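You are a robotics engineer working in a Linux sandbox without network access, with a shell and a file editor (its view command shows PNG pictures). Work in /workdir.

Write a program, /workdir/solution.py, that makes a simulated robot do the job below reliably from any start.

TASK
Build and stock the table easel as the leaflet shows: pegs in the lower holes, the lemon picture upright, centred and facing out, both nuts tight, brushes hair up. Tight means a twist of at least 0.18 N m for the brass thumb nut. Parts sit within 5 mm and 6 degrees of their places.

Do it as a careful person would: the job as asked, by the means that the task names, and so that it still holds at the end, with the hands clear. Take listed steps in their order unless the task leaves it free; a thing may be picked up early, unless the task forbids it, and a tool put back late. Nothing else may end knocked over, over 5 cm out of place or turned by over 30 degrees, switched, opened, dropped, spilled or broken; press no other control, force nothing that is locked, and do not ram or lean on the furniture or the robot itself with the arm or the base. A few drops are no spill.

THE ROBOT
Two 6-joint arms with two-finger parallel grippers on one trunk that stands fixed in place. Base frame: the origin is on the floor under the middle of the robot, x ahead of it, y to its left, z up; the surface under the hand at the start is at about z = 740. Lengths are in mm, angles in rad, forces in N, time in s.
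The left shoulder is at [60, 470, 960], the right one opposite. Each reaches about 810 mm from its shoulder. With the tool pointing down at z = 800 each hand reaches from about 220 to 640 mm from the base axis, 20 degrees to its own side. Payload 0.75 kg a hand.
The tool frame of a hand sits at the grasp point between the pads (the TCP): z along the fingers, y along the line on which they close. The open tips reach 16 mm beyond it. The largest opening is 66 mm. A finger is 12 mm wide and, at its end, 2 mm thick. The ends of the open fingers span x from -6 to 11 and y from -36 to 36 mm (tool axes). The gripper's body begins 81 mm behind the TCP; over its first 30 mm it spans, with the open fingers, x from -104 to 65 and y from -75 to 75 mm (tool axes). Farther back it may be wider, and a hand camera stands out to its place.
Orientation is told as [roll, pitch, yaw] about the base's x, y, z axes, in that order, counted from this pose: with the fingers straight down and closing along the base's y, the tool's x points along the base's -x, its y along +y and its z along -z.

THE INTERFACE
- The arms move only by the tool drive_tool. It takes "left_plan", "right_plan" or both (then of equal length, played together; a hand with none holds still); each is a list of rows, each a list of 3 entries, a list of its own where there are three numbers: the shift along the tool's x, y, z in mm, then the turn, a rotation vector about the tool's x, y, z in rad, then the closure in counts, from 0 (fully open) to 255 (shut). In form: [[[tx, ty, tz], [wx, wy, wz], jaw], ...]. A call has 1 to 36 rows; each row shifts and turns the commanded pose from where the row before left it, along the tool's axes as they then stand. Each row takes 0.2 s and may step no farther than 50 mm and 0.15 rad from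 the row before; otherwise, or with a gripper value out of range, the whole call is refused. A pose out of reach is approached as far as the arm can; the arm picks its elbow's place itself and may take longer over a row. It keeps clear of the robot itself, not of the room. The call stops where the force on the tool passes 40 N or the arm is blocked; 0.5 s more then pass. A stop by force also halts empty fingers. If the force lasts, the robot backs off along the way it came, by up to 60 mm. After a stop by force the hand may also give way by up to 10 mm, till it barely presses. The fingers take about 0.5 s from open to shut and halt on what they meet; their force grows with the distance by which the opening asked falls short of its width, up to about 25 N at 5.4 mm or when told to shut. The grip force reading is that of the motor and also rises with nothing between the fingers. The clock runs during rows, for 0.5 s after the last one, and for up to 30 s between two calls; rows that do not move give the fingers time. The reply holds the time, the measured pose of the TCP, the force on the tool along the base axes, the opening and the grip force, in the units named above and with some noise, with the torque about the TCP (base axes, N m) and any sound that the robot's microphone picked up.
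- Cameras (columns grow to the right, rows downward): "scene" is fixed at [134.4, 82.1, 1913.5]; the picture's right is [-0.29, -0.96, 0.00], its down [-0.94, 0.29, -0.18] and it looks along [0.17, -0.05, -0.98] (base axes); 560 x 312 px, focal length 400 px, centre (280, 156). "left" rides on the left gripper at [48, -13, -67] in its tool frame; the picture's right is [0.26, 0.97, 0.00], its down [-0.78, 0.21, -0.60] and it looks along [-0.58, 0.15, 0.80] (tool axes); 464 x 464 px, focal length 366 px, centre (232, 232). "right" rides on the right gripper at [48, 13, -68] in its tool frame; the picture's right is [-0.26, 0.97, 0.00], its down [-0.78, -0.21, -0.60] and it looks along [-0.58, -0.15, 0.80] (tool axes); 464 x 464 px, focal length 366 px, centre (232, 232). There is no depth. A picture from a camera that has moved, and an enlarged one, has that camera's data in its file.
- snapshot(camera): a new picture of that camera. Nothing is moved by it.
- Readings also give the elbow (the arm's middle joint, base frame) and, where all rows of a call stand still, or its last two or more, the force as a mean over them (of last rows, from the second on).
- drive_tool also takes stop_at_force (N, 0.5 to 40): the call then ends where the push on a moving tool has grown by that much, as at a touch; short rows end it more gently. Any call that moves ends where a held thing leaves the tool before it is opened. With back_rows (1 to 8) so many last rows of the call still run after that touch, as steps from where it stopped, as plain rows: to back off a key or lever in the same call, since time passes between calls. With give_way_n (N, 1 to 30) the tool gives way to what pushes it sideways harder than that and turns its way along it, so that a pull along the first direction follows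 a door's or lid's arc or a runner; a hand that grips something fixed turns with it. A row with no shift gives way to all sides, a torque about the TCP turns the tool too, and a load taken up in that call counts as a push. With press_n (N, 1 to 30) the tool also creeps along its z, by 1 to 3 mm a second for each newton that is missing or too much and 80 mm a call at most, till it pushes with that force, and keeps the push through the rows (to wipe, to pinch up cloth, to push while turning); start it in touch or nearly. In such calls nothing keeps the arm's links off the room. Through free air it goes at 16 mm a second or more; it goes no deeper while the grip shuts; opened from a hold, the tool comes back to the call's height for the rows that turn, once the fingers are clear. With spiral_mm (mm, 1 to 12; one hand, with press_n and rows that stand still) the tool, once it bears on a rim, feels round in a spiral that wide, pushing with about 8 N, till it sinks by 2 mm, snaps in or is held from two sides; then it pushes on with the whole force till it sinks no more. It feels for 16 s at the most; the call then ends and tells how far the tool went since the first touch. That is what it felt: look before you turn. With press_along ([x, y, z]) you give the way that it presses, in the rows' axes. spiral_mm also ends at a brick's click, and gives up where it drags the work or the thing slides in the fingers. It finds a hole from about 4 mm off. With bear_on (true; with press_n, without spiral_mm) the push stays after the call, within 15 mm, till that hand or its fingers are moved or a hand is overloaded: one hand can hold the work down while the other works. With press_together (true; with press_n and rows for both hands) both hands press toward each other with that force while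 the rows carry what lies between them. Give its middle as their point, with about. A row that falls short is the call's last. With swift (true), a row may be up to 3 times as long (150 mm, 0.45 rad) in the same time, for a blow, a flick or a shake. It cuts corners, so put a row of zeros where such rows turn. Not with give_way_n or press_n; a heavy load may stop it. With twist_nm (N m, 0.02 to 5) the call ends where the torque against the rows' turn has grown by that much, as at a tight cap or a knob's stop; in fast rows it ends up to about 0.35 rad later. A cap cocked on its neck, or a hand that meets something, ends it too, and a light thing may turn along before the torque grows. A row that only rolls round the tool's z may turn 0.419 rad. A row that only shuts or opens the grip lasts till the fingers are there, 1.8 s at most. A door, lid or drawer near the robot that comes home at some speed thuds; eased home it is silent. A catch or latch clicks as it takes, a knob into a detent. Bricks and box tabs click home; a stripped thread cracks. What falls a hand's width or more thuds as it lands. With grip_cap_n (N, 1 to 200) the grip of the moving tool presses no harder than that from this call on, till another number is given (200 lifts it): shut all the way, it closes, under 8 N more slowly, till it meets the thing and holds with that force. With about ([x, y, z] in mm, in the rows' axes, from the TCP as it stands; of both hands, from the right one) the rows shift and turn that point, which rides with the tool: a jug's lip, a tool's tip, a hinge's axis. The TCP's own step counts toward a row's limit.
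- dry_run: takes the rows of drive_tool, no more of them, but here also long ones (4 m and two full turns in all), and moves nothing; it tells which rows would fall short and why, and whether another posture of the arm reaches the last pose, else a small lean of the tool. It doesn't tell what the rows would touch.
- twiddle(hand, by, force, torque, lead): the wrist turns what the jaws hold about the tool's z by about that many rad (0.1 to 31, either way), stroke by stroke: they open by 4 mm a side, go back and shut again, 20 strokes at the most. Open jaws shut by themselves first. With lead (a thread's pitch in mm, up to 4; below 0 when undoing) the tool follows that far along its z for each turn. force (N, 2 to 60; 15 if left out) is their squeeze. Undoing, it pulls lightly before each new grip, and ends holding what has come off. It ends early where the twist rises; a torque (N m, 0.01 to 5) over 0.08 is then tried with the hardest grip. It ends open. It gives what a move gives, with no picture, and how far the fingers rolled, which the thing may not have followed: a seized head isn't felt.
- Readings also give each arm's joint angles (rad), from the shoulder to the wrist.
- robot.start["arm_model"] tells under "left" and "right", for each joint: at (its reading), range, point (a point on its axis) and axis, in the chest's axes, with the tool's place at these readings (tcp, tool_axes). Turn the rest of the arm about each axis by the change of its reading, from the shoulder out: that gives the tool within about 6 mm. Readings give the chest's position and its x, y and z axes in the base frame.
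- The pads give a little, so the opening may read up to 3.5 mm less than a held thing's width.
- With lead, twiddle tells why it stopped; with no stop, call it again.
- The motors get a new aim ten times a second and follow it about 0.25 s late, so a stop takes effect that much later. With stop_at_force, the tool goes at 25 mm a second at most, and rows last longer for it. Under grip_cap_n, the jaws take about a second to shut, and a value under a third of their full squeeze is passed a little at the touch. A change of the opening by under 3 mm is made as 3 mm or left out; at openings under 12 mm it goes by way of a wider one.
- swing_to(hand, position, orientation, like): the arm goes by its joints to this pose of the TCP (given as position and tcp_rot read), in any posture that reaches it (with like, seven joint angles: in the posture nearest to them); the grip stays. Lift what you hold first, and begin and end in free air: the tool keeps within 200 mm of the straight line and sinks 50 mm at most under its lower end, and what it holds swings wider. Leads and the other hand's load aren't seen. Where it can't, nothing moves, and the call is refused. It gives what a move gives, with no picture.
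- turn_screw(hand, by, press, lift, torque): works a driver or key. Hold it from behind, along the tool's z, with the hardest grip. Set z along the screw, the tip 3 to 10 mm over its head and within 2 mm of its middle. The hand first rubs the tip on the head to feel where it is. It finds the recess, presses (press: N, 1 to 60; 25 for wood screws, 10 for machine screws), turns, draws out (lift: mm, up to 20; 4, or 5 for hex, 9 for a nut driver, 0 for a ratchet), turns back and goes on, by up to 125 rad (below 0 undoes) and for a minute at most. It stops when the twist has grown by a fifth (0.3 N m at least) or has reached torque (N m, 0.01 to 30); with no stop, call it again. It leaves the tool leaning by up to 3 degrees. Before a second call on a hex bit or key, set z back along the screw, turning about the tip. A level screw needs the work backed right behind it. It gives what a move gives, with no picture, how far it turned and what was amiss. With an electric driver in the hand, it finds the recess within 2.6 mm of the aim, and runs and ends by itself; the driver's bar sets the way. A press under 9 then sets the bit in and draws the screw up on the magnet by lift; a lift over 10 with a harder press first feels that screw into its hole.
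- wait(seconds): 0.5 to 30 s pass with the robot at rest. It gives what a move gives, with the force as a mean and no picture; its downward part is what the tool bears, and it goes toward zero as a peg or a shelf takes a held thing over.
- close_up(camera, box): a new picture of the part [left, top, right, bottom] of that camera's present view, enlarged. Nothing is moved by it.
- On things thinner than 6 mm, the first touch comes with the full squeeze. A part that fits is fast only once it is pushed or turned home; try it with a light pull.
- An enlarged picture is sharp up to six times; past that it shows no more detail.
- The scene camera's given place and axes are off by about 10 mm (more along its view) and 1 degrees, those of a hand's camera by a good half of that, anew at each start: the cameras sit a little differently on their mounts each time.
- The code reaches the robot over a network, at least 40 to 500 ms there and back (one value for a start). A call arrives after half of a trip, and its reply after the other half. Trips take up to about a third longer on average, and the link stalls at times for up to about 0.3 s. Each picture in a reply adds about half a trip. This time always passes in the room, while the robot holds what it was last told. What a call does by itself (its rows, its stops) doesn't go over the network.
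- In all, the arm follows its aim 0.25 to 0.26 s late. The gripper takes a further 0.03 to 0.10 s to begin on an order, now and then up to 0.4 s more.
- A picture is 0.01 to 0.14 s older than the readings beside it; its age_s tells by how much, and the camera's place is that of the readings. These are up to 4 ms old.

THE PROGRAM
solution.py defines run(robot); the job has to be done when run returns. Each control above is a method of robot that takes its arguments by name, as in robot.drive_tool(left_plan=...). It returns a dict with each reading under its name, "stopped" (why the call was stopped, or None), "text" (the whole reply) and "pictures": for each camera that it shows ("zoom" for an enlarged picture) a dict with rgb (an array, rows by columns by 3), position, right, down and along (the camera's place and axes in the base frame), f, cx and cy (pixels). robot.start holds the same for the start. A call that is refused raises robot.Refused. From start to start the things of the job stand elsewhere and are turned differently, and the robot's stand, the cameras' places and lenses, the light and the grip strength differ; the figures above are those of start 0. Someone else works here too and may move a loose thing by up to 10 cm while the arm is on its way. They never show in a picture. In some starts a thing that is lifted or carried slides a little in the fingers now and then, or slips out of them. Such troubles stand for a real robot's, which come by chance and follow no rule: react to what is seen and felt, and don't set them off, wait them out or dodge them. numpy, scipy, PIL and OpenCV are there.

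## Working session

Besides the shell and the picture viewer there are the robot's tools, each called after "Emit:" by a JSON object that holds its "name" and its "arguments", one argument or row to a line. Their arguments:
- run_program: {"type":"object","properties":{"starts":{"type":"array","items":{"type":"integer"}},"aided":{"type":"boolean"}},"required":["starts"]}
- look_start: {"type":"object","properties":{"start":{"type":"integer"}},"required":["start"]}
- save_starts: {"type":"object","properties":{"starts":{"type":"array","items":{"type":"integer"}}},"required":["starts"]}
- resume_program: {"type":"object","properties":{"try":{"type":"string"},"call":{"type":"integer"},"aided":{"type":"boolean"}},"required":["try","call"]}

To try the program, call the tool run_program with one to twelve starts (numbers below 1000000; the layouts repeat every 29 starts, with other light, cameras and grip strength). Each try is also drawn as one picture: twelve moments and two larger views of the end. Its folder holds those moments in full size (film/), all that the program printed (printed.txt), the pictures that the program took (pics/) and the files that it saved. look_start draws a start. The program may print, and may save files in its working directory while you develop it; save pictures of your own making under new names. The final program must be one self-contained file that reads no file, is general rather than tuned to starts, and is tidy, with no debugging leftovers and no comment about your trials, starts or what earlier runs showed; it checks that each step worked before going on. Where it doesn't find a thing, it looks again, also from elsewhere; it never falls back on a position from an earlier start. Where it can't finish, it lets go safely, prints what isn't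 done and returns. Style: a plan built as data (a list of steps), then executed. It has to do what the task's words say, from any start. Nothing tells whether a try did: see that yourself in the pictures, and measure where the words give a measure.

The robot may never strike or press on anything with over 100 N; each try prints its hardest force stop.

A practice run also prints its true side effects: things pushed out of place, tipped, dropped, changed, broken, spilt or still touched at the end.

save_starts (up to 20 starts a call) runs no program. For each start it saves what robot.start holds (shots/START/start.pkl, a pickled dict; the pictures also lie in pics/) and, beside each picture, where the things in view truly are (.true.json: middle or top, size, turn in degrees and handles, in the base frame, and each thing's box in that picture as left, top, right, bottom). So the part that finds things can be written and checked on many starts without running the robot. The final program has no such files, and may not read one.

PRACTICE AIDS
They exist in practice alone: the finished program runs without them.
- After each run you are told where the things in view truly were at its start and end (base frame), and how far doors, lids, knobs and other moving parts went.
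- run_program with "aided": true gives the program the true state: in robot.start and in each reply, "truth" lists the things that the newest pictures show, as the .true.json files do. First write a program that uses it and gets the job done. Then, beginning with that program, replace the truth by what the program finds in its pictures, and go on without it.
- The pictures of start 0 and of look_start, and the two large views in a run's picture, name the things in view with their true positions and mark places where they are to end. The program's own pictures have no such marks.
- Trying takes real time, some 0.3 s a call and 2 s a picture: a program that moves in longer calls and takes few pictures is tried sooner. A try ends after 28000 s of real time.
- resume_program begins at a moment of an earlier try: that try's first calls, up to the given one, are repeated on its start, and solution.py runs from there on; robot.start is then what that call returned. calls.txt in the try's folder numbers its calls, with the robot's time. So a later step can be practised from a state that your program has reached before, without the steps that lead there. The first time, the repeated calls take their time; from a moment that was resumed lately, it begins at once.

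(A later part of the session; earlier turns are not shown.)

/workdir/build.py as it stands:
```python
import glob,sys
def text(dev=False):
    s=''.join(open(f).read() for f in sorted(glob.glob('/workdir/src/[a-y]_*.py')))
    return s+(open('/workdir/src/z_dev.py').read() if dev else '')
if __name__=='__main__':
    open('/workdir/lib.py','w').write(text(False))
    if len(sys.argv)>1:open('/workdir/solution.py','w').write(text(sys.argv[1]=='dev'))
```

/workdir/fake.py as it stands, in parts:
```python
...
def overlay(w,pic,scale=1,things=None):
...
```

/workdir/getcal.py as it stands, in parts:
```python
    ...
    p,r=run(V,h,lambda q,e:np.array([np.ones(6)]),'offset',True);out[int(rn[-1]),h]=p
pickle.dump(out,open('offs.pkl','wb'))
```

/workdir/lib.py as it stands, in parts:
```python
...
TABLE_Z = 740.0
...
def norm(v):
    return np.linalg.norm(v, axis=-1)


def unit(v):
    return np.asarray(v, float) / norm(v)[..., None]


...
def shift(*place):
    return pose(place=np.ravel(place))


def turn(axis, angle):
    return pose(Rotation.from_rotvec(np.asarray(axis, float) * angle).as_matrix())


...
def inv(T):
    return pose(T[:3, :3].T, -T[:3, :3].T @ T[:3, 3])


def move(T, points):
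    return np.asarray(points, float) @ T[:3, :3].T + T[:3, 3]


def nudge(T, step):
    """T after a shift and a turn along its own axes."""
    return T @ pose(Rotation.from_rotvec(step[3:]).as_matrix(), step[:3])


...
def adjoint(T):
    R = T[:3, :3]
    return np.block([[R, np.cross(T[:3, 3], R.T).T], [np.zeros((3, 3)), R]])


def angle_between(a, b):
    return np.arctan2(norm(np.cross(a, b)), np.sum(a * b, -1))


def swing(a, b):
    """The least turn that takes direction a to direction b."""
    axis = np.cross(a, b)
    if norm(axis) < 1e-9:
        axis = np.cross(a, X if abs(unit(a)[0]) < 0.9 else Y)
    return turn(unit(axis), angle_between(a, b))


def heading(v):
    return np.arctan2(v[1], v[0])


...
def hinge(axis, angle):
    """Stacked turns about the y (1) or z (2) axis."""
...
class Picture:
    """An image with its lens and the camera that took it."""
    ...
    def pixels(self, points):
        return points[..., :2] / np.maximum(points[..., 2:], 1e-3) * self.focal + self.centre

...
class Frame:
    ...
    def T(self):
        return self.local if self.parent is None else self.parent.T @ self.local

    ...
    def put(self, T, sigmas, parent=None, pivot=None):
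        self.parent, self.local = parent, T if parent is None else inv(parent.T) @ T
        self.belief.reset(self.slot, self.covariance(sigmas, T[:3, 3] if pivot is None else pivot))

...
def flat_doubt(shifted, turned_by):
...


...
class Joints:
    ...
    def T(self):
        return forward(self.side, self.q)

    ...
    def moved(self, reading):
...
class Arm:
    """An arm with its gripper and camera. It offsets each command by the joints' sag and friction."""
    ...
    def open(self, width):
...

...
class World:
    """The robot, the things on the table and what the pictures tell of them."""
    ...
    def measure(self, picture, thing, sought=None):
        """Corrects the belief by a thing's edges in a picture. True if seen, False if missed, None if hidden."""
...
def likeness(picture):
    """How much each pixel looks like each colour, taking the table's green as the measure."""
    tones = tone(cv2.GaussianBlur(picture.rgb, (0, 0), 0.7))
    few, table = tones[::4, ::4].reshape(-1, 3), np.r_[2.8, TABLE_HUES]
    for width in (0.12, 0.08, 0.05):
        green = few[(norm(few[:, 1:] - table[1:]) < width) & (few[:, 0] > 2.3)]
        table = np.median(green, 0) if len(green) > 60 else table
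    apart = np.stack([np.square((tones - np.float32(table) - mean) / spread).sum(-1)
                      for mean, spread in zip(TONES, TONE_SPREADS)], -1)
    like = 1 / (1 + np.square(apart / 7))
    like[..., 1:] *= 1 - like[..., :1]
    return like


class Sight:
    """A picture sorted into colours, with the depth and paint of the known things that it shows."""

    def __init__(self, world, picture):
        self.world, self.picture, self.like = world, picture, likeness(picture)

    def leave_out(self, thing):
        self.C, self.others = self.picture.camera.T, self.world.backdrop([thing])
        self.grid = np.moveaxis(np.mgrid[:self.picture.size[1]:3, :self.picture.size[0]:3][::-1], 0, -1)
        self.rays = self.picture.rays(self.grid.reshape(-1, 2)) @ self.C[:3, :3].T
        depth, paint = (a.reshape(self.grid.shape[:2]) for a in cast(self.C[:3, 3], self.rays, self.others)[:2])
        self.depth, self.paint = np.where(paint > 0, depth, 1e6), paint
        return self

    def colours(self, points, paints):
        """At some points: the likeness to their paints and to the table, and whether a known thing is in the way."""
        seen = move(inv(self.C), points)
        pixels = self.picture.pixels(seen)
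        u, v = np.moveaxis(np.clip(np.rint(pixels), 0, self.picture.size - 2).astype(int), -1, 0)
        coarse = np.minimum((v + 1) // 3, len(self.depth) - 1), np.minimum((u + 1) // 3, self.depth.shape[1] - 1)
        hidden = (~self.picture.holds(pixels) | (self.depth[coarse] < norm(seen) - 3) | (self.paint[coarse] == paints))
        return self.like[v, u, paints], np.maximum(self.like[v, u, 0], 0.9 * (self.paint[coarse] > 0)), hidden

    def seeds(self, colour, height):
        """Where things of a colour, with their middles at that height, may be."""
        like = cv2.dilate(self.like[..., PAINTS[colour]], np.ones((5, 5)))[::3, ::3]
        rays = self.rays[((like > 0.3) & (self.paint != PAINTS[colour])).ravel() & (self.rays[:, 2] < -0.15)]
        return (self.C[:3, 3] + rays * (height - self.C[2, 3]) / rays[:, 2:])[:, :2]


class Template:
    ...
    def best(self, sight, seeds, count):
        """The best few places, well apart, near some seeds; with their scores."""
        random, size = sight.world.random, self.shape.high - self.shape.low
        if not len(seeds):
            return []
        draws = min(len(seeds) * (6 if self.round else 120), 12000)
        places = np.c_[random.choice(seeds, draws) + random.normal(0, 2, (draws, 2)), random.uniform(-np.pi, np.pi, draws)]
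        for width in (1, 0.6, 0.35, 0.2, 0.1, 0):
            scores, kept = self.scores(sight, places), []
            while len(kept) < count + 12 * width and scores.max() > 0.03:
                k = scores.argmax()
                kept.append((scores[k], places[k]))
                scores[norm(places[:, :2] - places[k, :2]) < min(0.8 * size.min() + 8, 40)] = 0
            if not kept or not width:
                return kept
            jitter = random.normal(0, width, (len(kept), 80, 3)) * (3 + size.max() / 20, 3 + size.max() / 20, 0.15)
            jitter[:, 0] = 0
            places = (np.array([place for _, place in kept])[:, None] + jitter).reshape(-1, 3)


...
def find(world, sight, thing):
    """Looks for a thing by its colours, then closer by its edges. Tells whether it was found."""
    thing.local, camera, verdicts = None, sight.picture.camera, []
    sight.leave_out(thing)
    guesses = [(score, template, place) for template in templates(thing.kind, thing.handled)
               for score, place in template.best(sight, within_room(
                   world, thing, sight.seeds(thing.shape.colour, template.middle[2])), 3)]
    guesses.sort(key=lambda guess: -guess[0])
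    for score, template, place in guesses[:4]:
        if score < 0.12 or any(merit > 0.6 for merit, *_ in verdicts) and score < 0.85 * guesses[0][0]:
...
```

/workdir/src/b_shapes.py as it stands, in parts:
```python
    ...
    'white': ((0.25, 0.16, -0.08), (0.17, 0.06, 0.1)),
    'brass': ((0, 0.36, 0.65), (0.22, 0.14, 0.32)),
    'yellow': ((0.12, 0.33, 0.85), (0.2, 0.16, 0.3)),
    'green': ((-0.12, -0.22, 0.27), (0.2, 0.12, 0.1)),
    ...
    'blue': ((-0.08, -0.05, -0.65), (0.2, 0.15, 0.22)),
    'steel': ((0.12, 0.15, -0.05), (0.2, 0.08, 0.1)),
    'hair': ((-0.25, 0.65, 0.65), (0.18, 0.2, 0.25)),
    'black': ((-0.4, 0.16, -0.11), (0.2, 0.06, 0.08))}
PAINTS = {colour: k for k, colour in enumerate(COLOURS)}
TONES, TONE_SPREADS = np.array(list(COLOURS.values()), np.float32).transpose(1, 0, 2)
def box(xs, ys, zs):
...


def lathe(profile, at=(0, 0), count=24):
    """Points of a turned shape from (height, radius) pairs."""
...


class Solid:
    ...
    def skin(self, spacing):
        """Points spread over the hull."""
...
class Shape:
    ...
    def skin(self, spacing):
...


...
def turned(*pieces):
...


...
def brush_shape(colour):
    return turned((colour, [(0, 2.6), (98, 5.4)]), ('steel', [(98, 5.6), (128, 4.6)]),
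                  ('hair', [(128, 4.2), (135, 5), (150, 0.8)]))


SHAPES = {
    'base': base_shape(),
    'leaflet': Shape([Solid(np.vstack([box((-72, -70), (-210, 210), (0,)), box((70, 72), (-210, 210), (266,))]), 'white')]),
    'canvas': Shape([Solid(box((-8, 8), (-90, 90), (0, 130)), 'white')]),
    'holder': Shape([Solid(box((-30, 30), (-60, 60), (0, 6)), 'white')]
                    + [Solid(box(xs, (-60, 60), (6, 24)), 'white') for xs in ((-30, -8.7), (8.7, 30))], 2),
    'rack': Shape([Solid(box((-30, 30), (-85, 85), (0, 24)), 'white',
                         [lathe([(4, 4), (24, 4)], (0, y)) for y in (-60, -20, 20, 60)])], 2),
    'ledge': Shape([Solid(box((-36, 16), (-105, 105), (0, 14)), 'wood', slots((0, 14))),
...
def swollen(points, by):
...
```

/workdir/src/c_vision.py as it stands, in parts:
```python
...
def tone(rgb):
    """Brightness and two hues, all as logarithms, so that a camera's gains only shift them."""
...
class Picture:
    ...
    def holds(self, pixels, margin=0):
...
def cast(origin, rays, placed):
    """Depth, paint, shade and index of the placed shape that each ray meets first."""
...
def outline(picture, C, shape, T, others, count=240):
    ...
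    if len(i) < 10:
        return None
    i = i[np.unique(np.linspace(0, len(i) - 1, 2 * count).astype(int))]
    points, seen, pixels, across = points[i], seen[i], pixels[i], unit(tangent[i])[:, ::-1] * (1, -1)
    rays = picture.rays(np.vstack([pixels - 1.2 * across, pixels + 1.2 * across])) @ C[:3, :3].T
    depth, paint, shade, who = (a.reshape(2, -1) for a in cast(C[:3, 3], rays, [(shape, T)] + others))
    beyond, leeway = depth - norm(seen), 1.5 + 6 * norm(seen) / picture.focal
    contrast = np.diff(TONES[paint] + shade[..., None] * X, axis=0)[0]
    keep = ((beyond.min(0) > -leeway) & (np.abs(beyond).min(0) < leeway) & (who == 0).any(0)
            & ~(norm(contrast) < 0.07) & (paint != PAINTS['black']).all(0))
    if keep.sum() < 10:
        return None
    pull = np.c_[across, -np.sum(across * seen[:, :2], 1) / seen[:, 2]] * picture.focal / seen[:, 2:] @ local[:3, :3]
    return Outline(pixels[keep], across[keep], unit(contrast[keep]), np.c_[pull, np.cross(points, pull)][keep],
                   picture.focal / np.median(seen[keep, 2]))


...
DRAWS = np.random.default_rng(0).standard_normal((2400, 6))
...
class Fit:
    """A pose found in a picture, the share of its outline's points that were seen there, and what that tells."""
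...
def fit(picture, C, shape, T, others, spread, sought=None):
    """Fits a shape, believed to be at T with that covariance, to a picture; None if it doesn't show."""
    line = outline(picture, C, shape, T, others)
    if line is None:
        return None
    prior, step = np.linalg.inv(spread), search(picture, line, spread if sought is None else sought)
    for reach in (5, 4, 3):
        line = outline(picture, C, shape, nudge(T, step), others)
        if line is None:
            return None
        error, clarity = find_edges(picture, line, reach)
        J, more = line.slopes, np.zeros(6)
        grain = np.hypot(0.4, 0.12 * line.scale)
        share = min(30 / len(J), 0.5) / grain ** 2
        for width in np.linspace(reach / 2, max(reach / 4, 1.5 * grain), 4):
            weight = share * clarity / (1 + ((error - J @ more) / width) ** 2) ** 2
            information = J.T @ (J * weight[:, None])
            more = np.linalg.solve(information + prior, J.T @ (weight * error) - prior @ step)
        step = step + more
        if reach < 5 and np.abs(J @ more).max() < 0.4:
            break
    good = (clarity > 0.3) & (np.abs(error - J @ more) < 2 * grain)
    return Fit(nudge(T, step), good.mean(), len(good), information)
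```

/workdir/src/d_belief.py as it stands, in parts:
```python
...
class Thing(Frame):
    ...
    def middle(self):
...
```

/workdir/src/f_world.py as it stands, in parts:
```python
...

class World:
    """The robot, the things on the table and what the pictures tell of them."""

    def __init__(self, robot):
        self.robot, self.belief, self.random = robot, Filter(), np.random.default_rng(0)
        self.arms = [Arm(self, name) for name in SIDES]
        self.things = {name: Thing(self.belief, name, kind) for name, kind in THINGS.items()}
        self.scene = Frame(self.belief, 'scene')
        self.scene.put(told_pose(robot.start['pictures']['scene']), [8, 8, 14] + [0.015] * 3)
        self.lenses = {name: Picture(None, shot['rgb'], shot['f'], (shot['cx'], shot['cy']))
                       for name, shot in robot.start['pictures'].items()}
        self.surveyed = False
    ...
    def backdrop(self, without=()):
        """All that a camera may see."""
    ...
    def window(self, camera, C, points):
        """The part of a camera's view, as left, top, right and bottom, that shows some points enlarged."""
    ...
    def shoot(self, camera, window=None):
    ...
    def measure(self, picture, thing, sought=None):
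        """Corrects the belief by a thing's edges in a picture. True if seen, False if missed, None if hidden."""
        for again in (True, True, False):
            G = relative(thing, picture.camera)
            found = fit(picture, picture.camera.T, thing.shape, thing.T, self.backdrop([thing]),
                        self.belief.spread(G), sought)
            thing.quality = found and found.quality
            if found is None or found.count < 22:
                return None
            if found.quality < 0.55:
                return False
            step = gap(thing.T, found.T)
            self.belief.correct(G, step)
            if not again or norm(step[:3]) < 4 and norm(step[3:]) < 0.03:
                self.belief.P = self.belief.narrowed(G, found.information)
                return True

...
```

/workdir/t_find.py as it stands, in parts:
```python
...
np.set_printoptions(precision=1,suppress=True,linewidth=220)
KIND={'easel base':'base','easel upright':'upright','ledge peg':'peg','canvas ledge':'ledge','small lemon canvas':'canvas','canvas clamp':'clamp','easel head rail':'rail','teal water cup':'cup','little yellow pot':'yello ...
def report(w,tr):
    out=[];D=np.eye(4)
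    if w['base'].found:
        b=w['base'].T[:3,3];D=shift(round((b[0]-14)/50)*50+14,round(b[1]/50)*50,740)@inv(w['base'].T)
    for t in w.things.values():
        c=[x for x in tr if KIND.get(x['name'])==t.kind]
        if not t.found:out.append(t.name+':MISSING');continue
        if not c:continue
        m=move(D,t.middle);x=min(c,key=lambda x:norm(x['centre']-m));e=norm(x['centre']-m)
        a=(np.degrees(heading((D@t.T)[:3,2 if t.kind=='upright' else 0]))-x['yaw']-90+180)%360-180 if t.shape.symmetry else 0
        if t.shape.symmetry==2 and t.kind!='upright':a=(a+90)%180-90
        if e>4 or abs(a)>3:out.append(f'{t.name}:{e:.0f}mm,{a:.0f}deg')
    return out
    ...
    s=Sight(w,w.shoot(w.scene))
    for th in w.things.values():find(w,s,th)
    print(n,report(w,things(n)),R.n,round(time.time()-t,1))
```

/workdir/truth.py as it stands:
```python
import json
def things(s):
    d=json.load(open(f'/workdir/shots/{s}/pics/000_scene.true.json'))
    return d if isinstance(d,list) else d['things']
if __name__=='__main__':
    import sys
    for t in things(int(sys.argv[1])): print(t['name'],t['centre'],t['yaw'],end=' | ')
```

View /workdir/v/a.png

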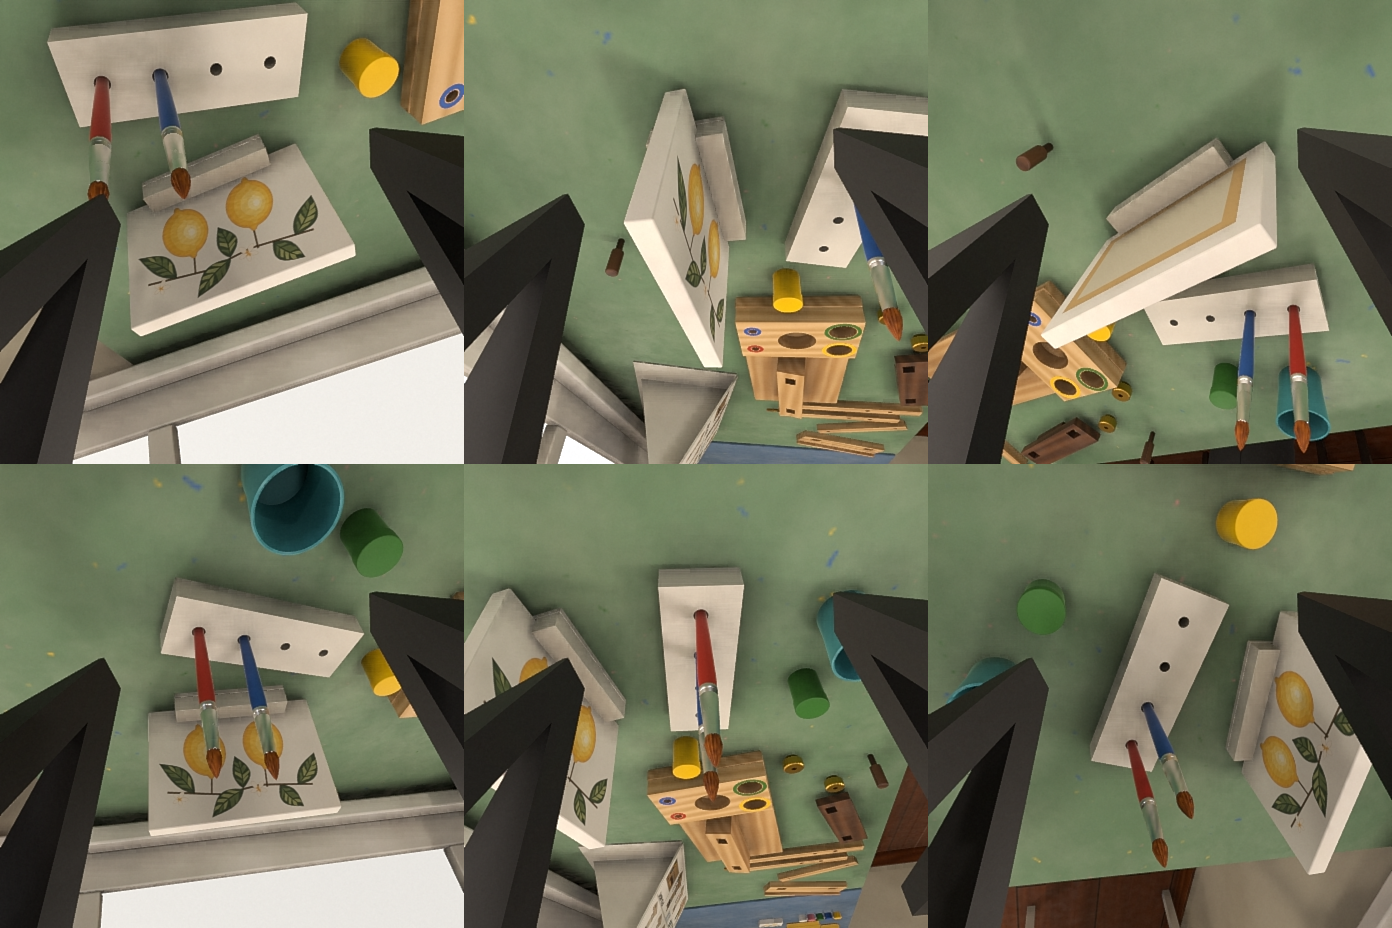

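```bash
cd /workdir; cat > /tmp/g1.py <<'EOF'
import sys;sys.path.insert(0,'/workdir')
import pickle
from lib import *
from fake import overlay
from truth import things
from t_find import KIND
np.set_printoptions(precision=1,suppress=True,linewidth=220)
D=pickle.load(open('runs/012_start1/geo1.pkl','rb'))
class R: start=pickle.load(open('shots/1/start.pkl','rb'))
w=World(R);a=w.arms[1];w.arms[0].joints.moved(Arm.PARKED);a.joints.errors[0]=pickle.load(open('offs.pkl','rb'))[1,'right'][9:]
w['base'].put(shift(514,100,740),flat_doubt(.5,.003))
for t in things(1):
    k=KIND[t['name']];th=[x for x in w.things.values() if x.kind==k and not x.found]
    if not th:continue
    th=th[0];T=shift(t['centre'])@turn(Z,np.radians(t['yaw']+90))@(turn(Y,np.pi/2) if k=='upright' else np.eye(4))@shift(-th.shape.middle)
    th.put(T,flat_doubt(.5,.008),pivot=t['centre'])
w['holder'].put(w['canvas'].T@shift(0,0,-6),flat_doubt(.5,.008))
ims=[];views=[]
for rep in range(2):
  for q,p in D:
    a.joints.moved(q);pic=Picture(a.camera,p['rgb'],p['f'],(p['cx'],p['cy']));o=[]
    for n in('canvas','rack','yellow pot','green pot','cup','base','holder','red brush','blue brush','peg 1','peg 2','nut 1','nut 2'):
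        if w.measure(pic,w[n]) is not None:o.append(f'{n[:6]} {w[n].quality:.2f}')
    if rep:print(*o,sep=', ');ims.append(overlay(w,pic,2.5));views.append((pic,a.camera.T))
pickle.dump(([(p.rgb,p.focal,p.centre,C) for p,C in views],{n:t.T for n,t in w.things.items() if t.found}),open('/tmp/g1.pkl','wb'))
cv2.imwrite('v/a.png',np.hstack([ims[0][0:850,100:900],ims[2][330:1160,380:1100].repeat(1,0)[np.r_[0:830,[829]*20]]])[...,::-1])
EOF
OMP_NUM_THREADS=1 python3 /tmp/g1.py
```

```text
Traceback (most recent call last):
  File "/tmp/g1.py", line 23, in <module>
    if w.measure(pic,w[n]) is not None:o.append(f'{n[:6]} {w[n].quality:.2f}')
       ~~~~~~~~~^^^^^^^^^^
  File "/workdir/lib.py", line 888, in measure
    G = relative(thing, picture.camera)
  File "/workdir/lib.py", line 622, in relative
    return adjoint(inv(frame.T)) @ (frame.slopes() - to.slopes())
                   ~~~^^^^^^^^^
  File "/workdir/lib.py", line 56, in inv
    return pose(T[:3, :3].T, -T[:3, :3].T @ T[:3, 3])
                ~^^^^^^^^
TypeError: 'NoneType' object is not subscriptable
```

View /workdir/v/a.png

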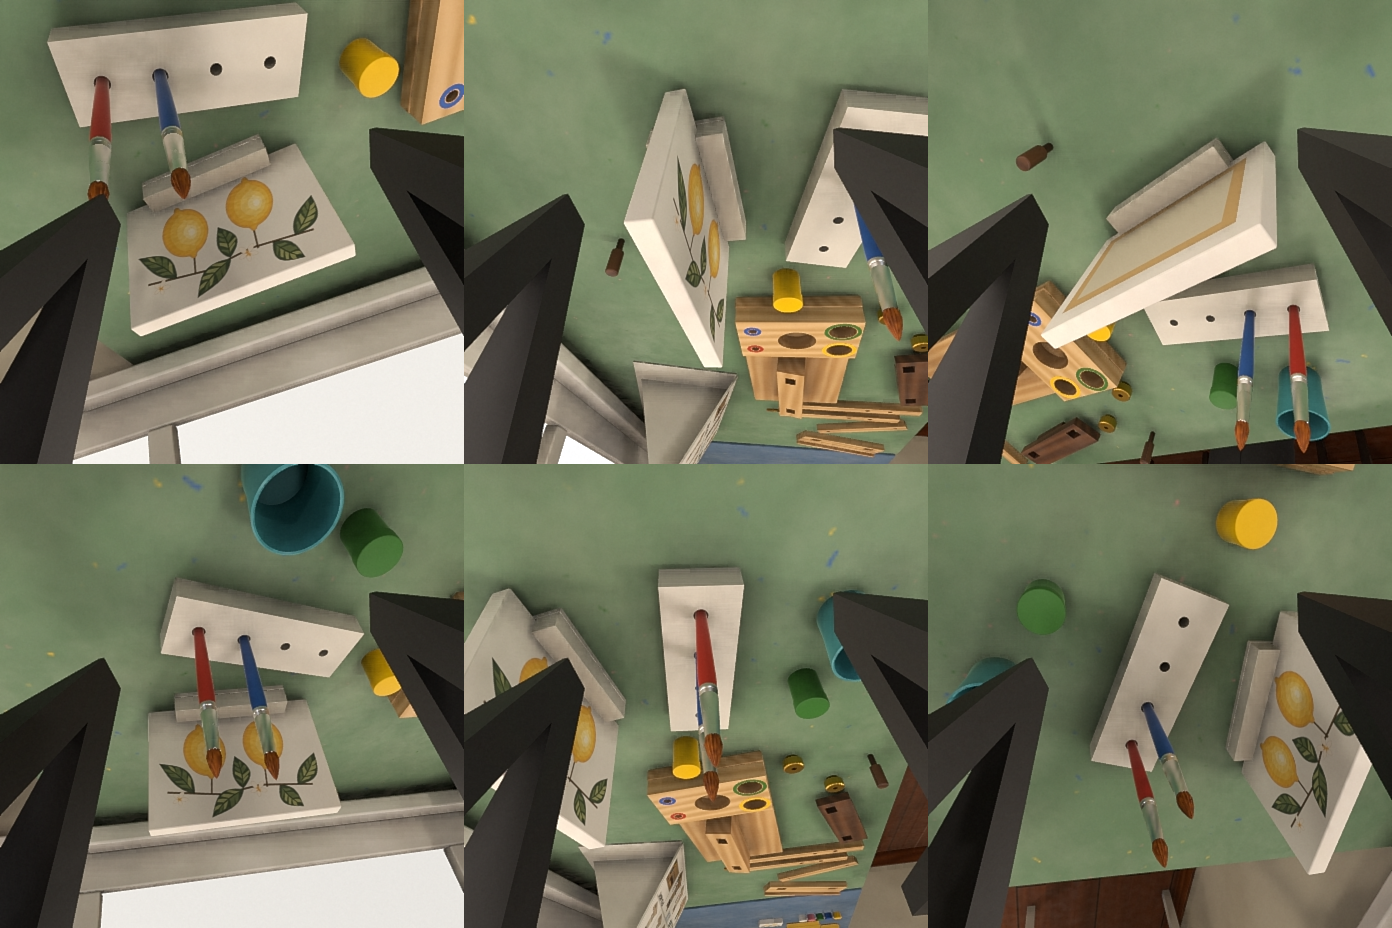

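```bash
cd /workdir; sed -i 's/if w.measure(pic,w\[n\]) is not None/if w[n].found and w.measure(pic,w[n]) is not None/' /tmp/g1.py; OMP_NUM_THREADS=1 python3 /tmp/g1.py
```

```text
canvas 0.98, rack 0.94, yellow 0.92, base 0.97, holder 0.67, red br 0.32, blue b 0.31
canvas 0.95, rack 0.97, yellow 0.84, base 0.80, holder 0.55, blue b 0.38, peg 1 0.75, nut 1 0.44, nut 2 0.67
canvas 0.98, rack 0.91, yellow 0.92, green  0.99, cup 0.54, base 0.90, holder 0.94, red br 0.54, blue b 0.44, peg 1 0.74, nut 1 0.65, nut 2 0.68
canvas 0.95, rack 0.93, yellow 0.94, green  0.98, cup 0.74, holder 0.65, red br 0.34, blue b 0.44
canvas 0.97, rack 0.95, yellow 0.88, green  0.86, cup 0.75, base 0.80, holder 0.77, red br 0.35, blue b 0.49, nut 1 0.35, nut 2 0.45
canvas 0.93, rack 0.95, yellow 1.00, green  0.89, cup 0.96, base 0.82, holder 0.73, red br 0.41, blue b 0.39
```

View /workdir/v/a.png

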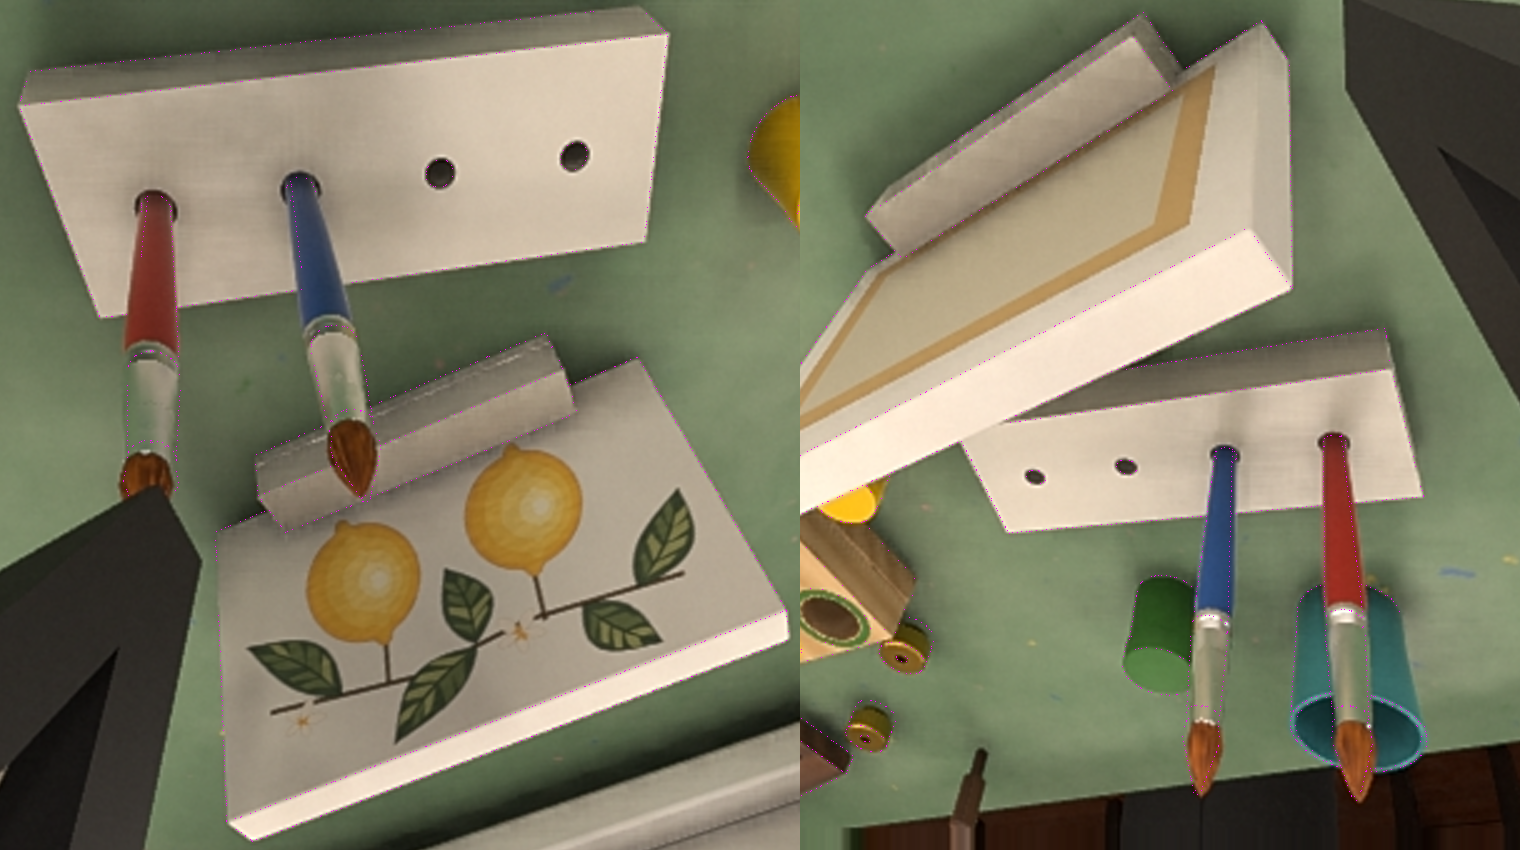

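```bash
cd /workdir; cat > /tmp/g2.py <<'EOF'
import sys;sys.path.insert(0,'/workdir')
import pickle
from lib import *
V,P=pickle.load(open('/tmp/g1.pkl','rb'));rows=[]
for k,n in((2,'blue brush'),(2,'red brush'),(3,'red brush'),(5,'red brush'),(0,'blue brush')):
    rgb,f,c,C=V[k];pic=Picture(None,rgb,f,c+.5);T=P[n];o=T[:3,3];s=unit(np.cross(Z,C[:3,3]-o))
    u,z=np.mgrid[-10:10:1/8,0:156:1/8];pts=o+u[...,None]*s+z[...,None]*Z
    px=pic.pixels(move(inv(C),pts)).astype('float32');im=cv2.remap(rgb,px[...,0],px[...,1],cv2.INTER_CUBIC)
    for zz in range(0,156,10):im[:6,zz*8]=255;im[-6:,zz*8]=255
    for r in(-6,-4,4,6):im[80+r*8,::16]=(255,255,0)
    rows.append(im);print(np.degrees(angle_between(Z,C[:3,3]-o-100*Z)))
cv2.imwrite('v/a.png',np.vstack(rows)[...,::-1])
EOF
OMP_NUM_THREADS=1 python3 /tmp/g2.py
```

```text
52.93507703551725
51.84714966900674
54.46304873246668
45.89981985262413
33.475196534298306
```

View /workdir/v/a.png

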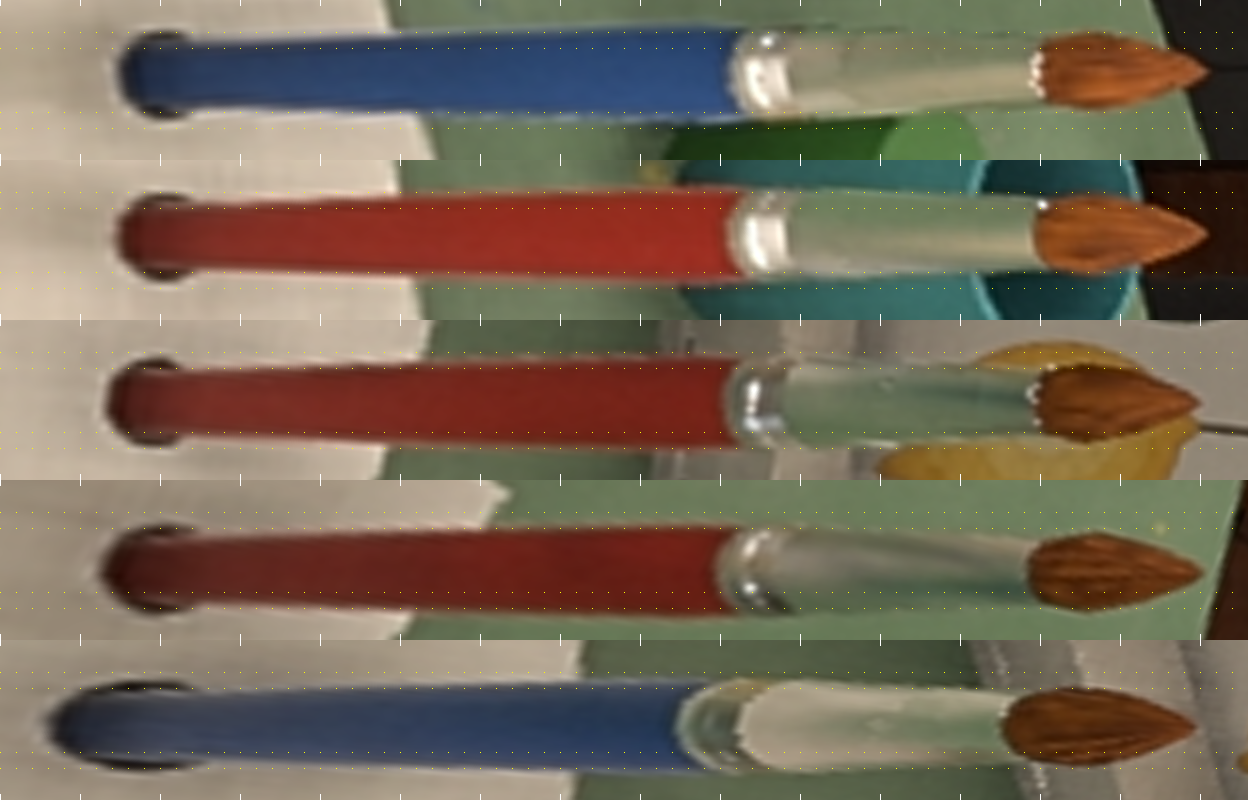

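```bash
cd /workdir; python3 - <<'EOF'
p='src/b_shapes.py';s=open(p).read()
s=s.replace("""    return turned((colour, [(0, 2.6), (98, 5.4)]), ('steel', [(98, 5.6), (128, 4.6)]),
                  ('hair', [(128, 4.2), (135, 5), (150, 0.8)]))""","""    \"\"\"Its bright ferrule mirrors the table.\"\"\"
    return turned((colour, [(0, 3), (25, 4), (60, 5.2), (88, 5.9), (95.5, 5.8)]), ('table', [(95.5, 5.8), (132, 4.3)]),
                  ('hair', [(132, 4.2), (137, 4.7), (144, 3.2), (150.5, 0.5)]))""")
s=s.replace("""    'steel': ((0.12, 0.15, -0.05), (0.2, 0.08, 0.1)),\n""","")
s=s.replace("[lathe([(4, 4), (24, 4)], (0, y)) for y in (-60, -20, 20, 60)]","[lathe([(4, 4.5), (24, 4.5)], (0, y)) for y in (-60, -20, 20, 60)]")
s=s.replace("""'brass': ((0, 0.36, 0.65), (0.22, 0.14, 0.32)),
    'yellow': ((0.12, 0.33, 0.85), (0.2, 0.16, 0.3)),""","""'brass': ((0, 0.33, 0.7), (0.22, 0.14, 0.3)),
    'yellow': ((0.12, 0.38, 1.0), (0.2, 0.14, 0.26)),""")
open(p,'w').write(s)
p='src/c_vision.py';s=open(p).read()
s=s.replace("""    keep = ((beyond.min(0) > -leeway)""","""    contrast[(paint == PAINTS['brass']).any(0) & (norm(contrast) > 0.07)] = np.nan
    keep = ((beyond.min(0) > -leeway)""")
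s=s.replace("""    return Fit(nudge(T, step), good.mean(), len(good), information)""","""    ways = (line.across @ np.array([np.cos(np.arange(12) * np.pi / 12), np.sin(np.arange(12) * np.pi / 12)])) ** 4
    worst = ((good @ ways + 3 * good.mean()) / (ways.sum(0) + 3)).min()
    return Fit(nudge(T, step), (good.mean() + worst) / 2, len(good), information)""")
open(p,'w').write(s)
p='src/f_world.py';s=open(p).read()
s=s.replace("if found.quality < 0.55:","if found.quality < SEEN:").replace("\n\n\nclass World:","\nSEEN = 0.48\n\n\nclass World:")
open(p,'w').write(s)
EOF
cat > src/g_find.py <<'EOF'


# ---------------------------------------------------------------- finding things

TABLE_HUES = np.array([-0.1, 0.21])
COMPASS = np.array([np.cos(np.arange(16) * np.pi / 8), np.sin(np.arange(16) * np.pi / 8)])
LIFTS = {'canvas': 6.0, 'red brush': 4.0, 'blue brush': 4.0}


def likeness(picture):
    """How much each pixel looks like each colour, taking the table's green as the measure."""
    rgb = cv2.GaussianBlur(picture.rgb, (0, 0), 0.7)
    tones, glare = tone(rgb), np.clip((rgb.max(-1) - np.float32(215)) / 30, 0, 1)[..., None]
    few, table = tones[::4, ::4].reshape(-1, 3), np.r_[2.8, TABLE_HUES]
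    for width in (0.12, 0.08, 0.05):
        green = few[(norm(few[:, 1:] - table[1:]) < width) & (few[:, 0] > 2.3)]
        table = np.median(green, 0) if len(green) > 60 else table
    apart = []
    for mean, spread in zip(TONES, TONE_SPREADS):
        off = (tones - np.float32(table) - mean) / spread
        paled = np.where(off * np.sign(mean) * (-1, 1, 1) < 0, 1 - 0.6 * glare, 1) if mean[0] >= 0 else 1
        apart.append(np.square(off * paled).sum(-1))
    like = 1 / (1 + np.square(np.stack(apart, -1) / 7))
    like[..., :1] *= 1 - glare
    like[..., 1:] *= 1 - like[..., :1]
    return like


class Sight:
    """A picture sorted into colours, with the depth and paint of the known things that it shows."""

    def __init__(self, world, picture):
        self.world, self.picture, self.like = world, picture, likeness(picture)

    def leave_out(self, thing):
        self.C, self.others = self.picture.camera.T, self.world.backdrop([thing])
        grid = np.moveaxis(np.mgrid[:self.picture.size[1] + 1:3, :self.picture.size[0] + 1:3][::-1], 0, -1)
        self.rays = self.picture.rays(grid.reshape(-1, 2)) @ self.C[:3, :3].T
        depth, self.paint = (a.reshape(grid.shape[:2]) for a in cast(self.C[:3, 3], self.rays, self.others)[:2])
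        self.depth = np.where(self.paint > 0, depth, 1e6)
        return self

    def colours(self, pixels, distance, paints):
        """At some pixels: the likeness to some paints, to what is known to be there, and whether that hides them."""
        u, v = np.moveaxis(np.clip(np.rint(pixels), 0, self.picture.size - 1).astype(int), -1, 0)
        known, depth = self.paint[(v + 1) // 3, (u + 1) // 3], self.depth[(v + 1) // 3, (u + 1) // 3]
        hidden = ~self.picture.holds(pixels) | (depth < distance - 3) | (known == paints)
        return self.like[v, u, paints], np.maximum(self.like[v, u, 0], self.like[v, u, known]), hidden

    def seeds(self, colour, height):
        """Where things of a colour, with their middles at that height, may be."""
        like = np.zeros(self.paint.shape)
        some = cv2.dilate(self.like[..., PAINTS[colour]], np.ones((5, 5)))[::3, ::3]
        like[:some.shape[0], :some.shape[1]] = some
        rays = self.rays[((like > 0.3) & (self.paint != PAINTS[colour])).ravel() & (self.rays[:, 2] < -0.15)]
        return (self.C[:3, 3] + rays * (height - self.C[2, 3]) / rays[:, 2:])[:, :2]


class Template:
    """A shape that rests on the table. A place of it is an x, a y and a heading."""

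    def __init__(self, shape, up, lift=0.0):
        T = swing(up, Z) @ shift(-shape.middle)
        self.shape, self.rest = shape, shift(0, 0, TABLE_Z + lift - move(T, shape.points)[:, 2].min()) @ T
        self.middle, self.round = move(self.rest, shape.middle), not shape.symmetry and up[2] != 0
        solids = [solid for solid in shape.solids if solid.colour != 'table']
        skins = [solid.middle + 0.85 * (solid.skin(shape.radius / 12) - solid.middle) for solid in solids]
        paints = np.repeat([PAINTS[solid.colour] for solid in solids], [len(skin) for skin in skins])
        some = np.random.default_rng(0).permutation(len(paints))[:60]
        self.inside, self.paints = move(self.rest, np.vstack(skins)[some]), paints[some]
        directions = np.vstack([DRAWS[:40, :3], box(*[(-1, 1)] * 3)])
        self.corners = move(self.rest, shape.points[np.unique((shape.points @ directions.T).argmax(0))])

    def pose(self, place):
        return shift(place[0], place[1], 0) @ turn(Z, place[2]) @ self.rest

    def scores(self, sight, places):
        """How well, from 0 to 1, its colours show within its silhouette at each place and not around it."""
        views = hinge(2, places[:, 2])
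        views[:, :2, 3] = places[:, :2]
        views = inv(sight.C) @ views
        inside, corners = (points @ views[:, :3, :3].transpose(0, 2, 1) + views[:, None, :3, 3]
                           for points in (self.inside, self.corners))
        like, _, hidden = sight.colours(sight.picture.pixels(inside), norm(inside), self.paints)
        filled = np.where(hidden, 0.3, like).mean(1) * np.clip(3 * (~hidden).mean(1), 0, 1)
        distance, corners = norm(corners).min(1)[:, None], sight.picture.pixels(corners)
        margin = 1.5 + (2.5 + self.shape.radius / 60) * sight.picture.focal / distance[..., None]
        rim = np.take_along_axis(corners, (corners @ COMPASS).argmax(1)[..., None], 1) + margin * COMPASS.T
        sides = np.roll(rim, -1, 1) - rim
        rim = np.concatenate([rim + share * sides for share in (0.15, 0.5, 0.85)], 1)
        like, usual, hidden = sight.colours(rim, distance, PAINTS[self.shape.colour])
        clear = np.where(hidden, 0.6, np.maximum(usual, 0.6 * (1 - like)))
        return filled * np.average(clear, 1, np.tile(np.sqrt(norm(sides)), 3)) ** 2

    def refine(self, sight, places):
        """The best place near each of some places, and its score."""
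        length = np.ptp(self.corners[:, :2], axis=0).max()
        for width in (1, 0.7, 0.5, 0.3, 0.2, 0.1):
            jitter = sight.world.random.normal(0, width, (len(places), 70, 3)) * (3 + length / 16, 3 + length / 16, 0.12)
            jitter[:, 0] = 0
            tried = places[:, None] + jitter * (1, 1, not self.round)
            scores = self.scores(sight, tried.reshape(-1, 3)).reshape(len(places), -1)
            places = tried[range(len(places)), scores.argmax(1)]
        return places, scores.max(1)

    def guesses(self, sight, seeds):
        """The best few places, well apart, near some seeds; with their scores."""
        if not len(seeds):
            return []
        random, draws = sight.world.random, min(len(seeds) * (6 if self.round else 120), 9000)
        places = np.c_[random.choice(seeds, draws) + random.normal(0, 2, (draws, 2)), random.uniform(-np.pi, np.pi, draws)]
        places, scores = self.refine(sight, places[self.apart(places, self.scores(sight, places), 14)])
        return [(scores[k], self, places[k]) for k in self.apart(places, scores, 4)]

    def apart(self, places, scores, count):
        kept, left = [], scores.copy()
        while len(kept) < count and left.max() >= 0:
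            kept.append(left.argmax())
            left[norm(places[:, :2] - places[kept[-1], :2]) < min(np.ptp(self.corners, axis=0).min() + 8, 40)] = -1
        return kept


def templates(thing):
    """The ways that a thing may rest: as it was laid out or, once it has been handled, on any side."""
    if not thing.handled:
        return [Template(thing.shape, X if thing.kind == 'upright' else Z, LIFTS.get(thing.kind, 0))]
    ups = [Z, X, -Z, Y, -X, -Y][:{0: 3, 2: 4, 1: 6}[thing.shape.symmetry]]
    return [Template(thing.shape, up) for up in ups if np.ptp(thing.shape.points @ up) < 60]


def likely(world, thing, seeds):
    """Those of some places where a thing of the job may stand."""
    if thing.kind.endswith('brush') and world['rack'].found and not thing.handled:
        return move(world['rack'].T, [hole.middle for hole in SHAPES['rack'].solids[0].holes])[:, :2]
    if not world['base'].found:
        return seeds[(np.abs(seeds - (550, 0)) < (350, 600)).all(1)]
    return seeds[(np.abs(seeds - world['base'].T[:2, 3] - (20, -40)) < (310, 620)).all(1)]


def narrow_doubt(shape, T):
    A = adjoint(inv(T) @ shift(move(T, shape.middle)))
    return A @ np.diag(np.square([4, 4, 0.7, 0.01, 0.01, 0.03])) @ A.T


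def examine(world, camera, thing, template, place):
    """Takes an enlarged picture of a guess; gives the merit and the pose of each way round that fits its edges."""
    around = swollen(move(template.pose(place), thing.shape.points), 25)
    sight = Sight(world, world.shoot(camera, world.window(camera, camera.T, around))).leave_out(thing)
    places = np.array([place, place + (0, 0, np.pi)][:1 if template.round else 2])
    if thing.kind in ('canvas', 'leaflet') and not thing.handled:
        places = places[np.cos(places[:, 2]) > 0]
    for place, score in zip(*template.refine(sight, places)):
        T = template.pose(place)
        found = fit(sight.picture, sight.C, thing.shape, T, sight.others, narrow_doubt(thing.shape, T))
        if DEBUG: print('   ', thing.name, '%.2f' % score, found and '%.2f/%d' % (found.quality, found.count), np.round(move(T, thing.shape.middle)).astype(int))
        if found and found.quality > SEEN and found.count >= 22 and score > 0.2:
            heading_found = Rotation.from_matrix((found.T @ inv(template.rest))[:3, :3]).as_euler('xyz')[2]
            place = [*move(found.T, thing.shape.middle)[:2], heading_found]
            yield found.quality * score ** 0.5, template.pose(place), template, sight.picture


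def find(world, sight, thing):
    """Looks for a thing by its colours, then closer by its edges. Tells whether it was found."""
    thing.local, guesses, verdicts = None, [], []
    sight.leave_out(thing)
    for template in templates(thing):
        guesses += template.guesses(sight, likely(world, thing, sight.seeds(thing.shape.colour, template.middle[2])))
    guesses.sort(key=lambda guess: -guess[0])
    for score, template, place in guesses[:4]:
        if score > 0.1 and all(merit < 0.95 * score ** 0.5 - 0.15 for merit, *_ in verdicts):
            verdicts += examine(world, sight.picture.camera, thing, template, place)
    if verdicts:
        _, T, template, picture = max(verdicts, key=lambda verdict: verdict[0])
        tilt = 0.04 if thing.handled or thing.kind in LIFTS else 0.003
        thing.put(T, [40, 40, 2 if thing.handled else 0.2, tilt, tilt, 0.003 if template.round else 0.1],
                  pivot=[*move(T, thing.shape.middle)[:2], TABLE_Z])
        if not world.measure(picture, thing, narrow_doubt(thing.shape, T) / 9):
            thing.local = None
        elif thing.kind == 'canvas' and not thing.handled:
            world['holder'].put(template.pose([*thing.middle[:2], heading(thing.T[:, 0])]) @ shift(0, 0, -LIFTS['canvas']),
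                                flat_doubt(3, 0.01), thing)
    return thing.found
DEBUG = False
EOF
sed -i "s/for th in w.things.values():find(w,s,th)/for th in w.things.values():th.kind=='holder' or find(w,s,th)/; s/if e>4 or abs(a)>3/if e>9 or abs(a)>3/" t_find.py
python3 build.py; OMP_NUM_THREADS=1 python3 /tmp/g1.py; OMP_NUM_THREADS=1 python3 t_find.py 2 3 9 11 12 14 15 16
```

```text
canvas 0.96, rack 0.92, yellow 0.91, base 0.94, holder 0.65, red br 0.60, blue b 0.47
canvas 0.87, rack 0.94, yellow 0.81, base 0.78, holder 0.50, blue b 0.69, peg 1 0.65, nut 1 0.70
canvas 0.97, rack 0.87, yellow 0.91, green  0.96, cup 0.49, base 0.88, holder 0.92, red br 0.71, blue b 0.70, peg 1 0.60, nut 1 0.31, nut 2 0.58
canvas 0.91, rack 0.89, yellow 0.92, green  0.95, cup 0.70, base 0.89, holder 0.66, red br 0.71, blue b 0.58
canvas 0.96, rack 0.94, yellow 0.82, green  0.85, cup 0.64, base 0.76, holder 0.72, red br 0.78, blue b 0.64, nut 1 0.51, nut 2 0.36
canvas 0.90, rack 0.92, yellow 1.00, green  0.87, cup 0.92, base 0.76, holder 0.74, red br 0.75, blue b 0.69
2 ['leaflet:MISSING', 'peg 1:MISSING', 'peg 2:MISSING'] 35 6.9
3 ['leaflet:MISSING', 'cup:MISSING', 'yellow pot:MISSING', 'nut 1:MISSING', 'nut 2:MISSING', 'peg 1:MISSING', 'peg 2:MISSING'] 40 6.5
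9 ['base:MISSING', 'leaflet:MISSING', 'canvas:MISSING', 'holder:MISSING', 'rack:13mm,1deg', 'ledge:MISSING', 'upright 1:10mm,0deg', 'upright 2:11mm,-0deg', 'rail:10mm,0deg', 'clamp:MISSING', 'cup:MISSING', 'yellow pot:14mm,0deg', 'green pot:13mm,0deg', 'red brush:MISSING', 'blue brush:13mm,0deg', 'nut 1:14mm,0deg', 'nut 2:MISSING', 'peg 1:260mm,0deg', 'peg 2:MISSING'] 50 7.8
11 ['base:MISSING', 'leaflet:MISSING', 'canvas:25mm,0deg', 'rack:MISSING', 'ledge:40mm,1deg', 'upright 1:34mm,0deg', 'upright 2:29mm,-8deg', 'rail:37mm,-0deg', 'clamp:MISSING', 'cup:MISSING', 'yellow pot:MISSING', 'green pot:MISSING', 'red brush:MISSING', 'blue brush:MISSING', 'nut 1:27mm,0deg', 'nut 2:MISSING', 'peg 1:25mm,0deg', 'peg 2:MISSING'] 50 6.6
12 ['leaflet:MISSING', 'blue brush:MISSING', 'peg 2:MISSING'] 32 6.7
14 ['leaflet:MISSING', 'peg 1:MISSING'] 36 6.3
15 ['leaflet:MISSING', 'blue brush:MISSING', 'peg 1:352mm,0deg'] 34 7.0
16 ['leaflet:MISSING', 'peg 2:MISSING'] 37 5.9
```

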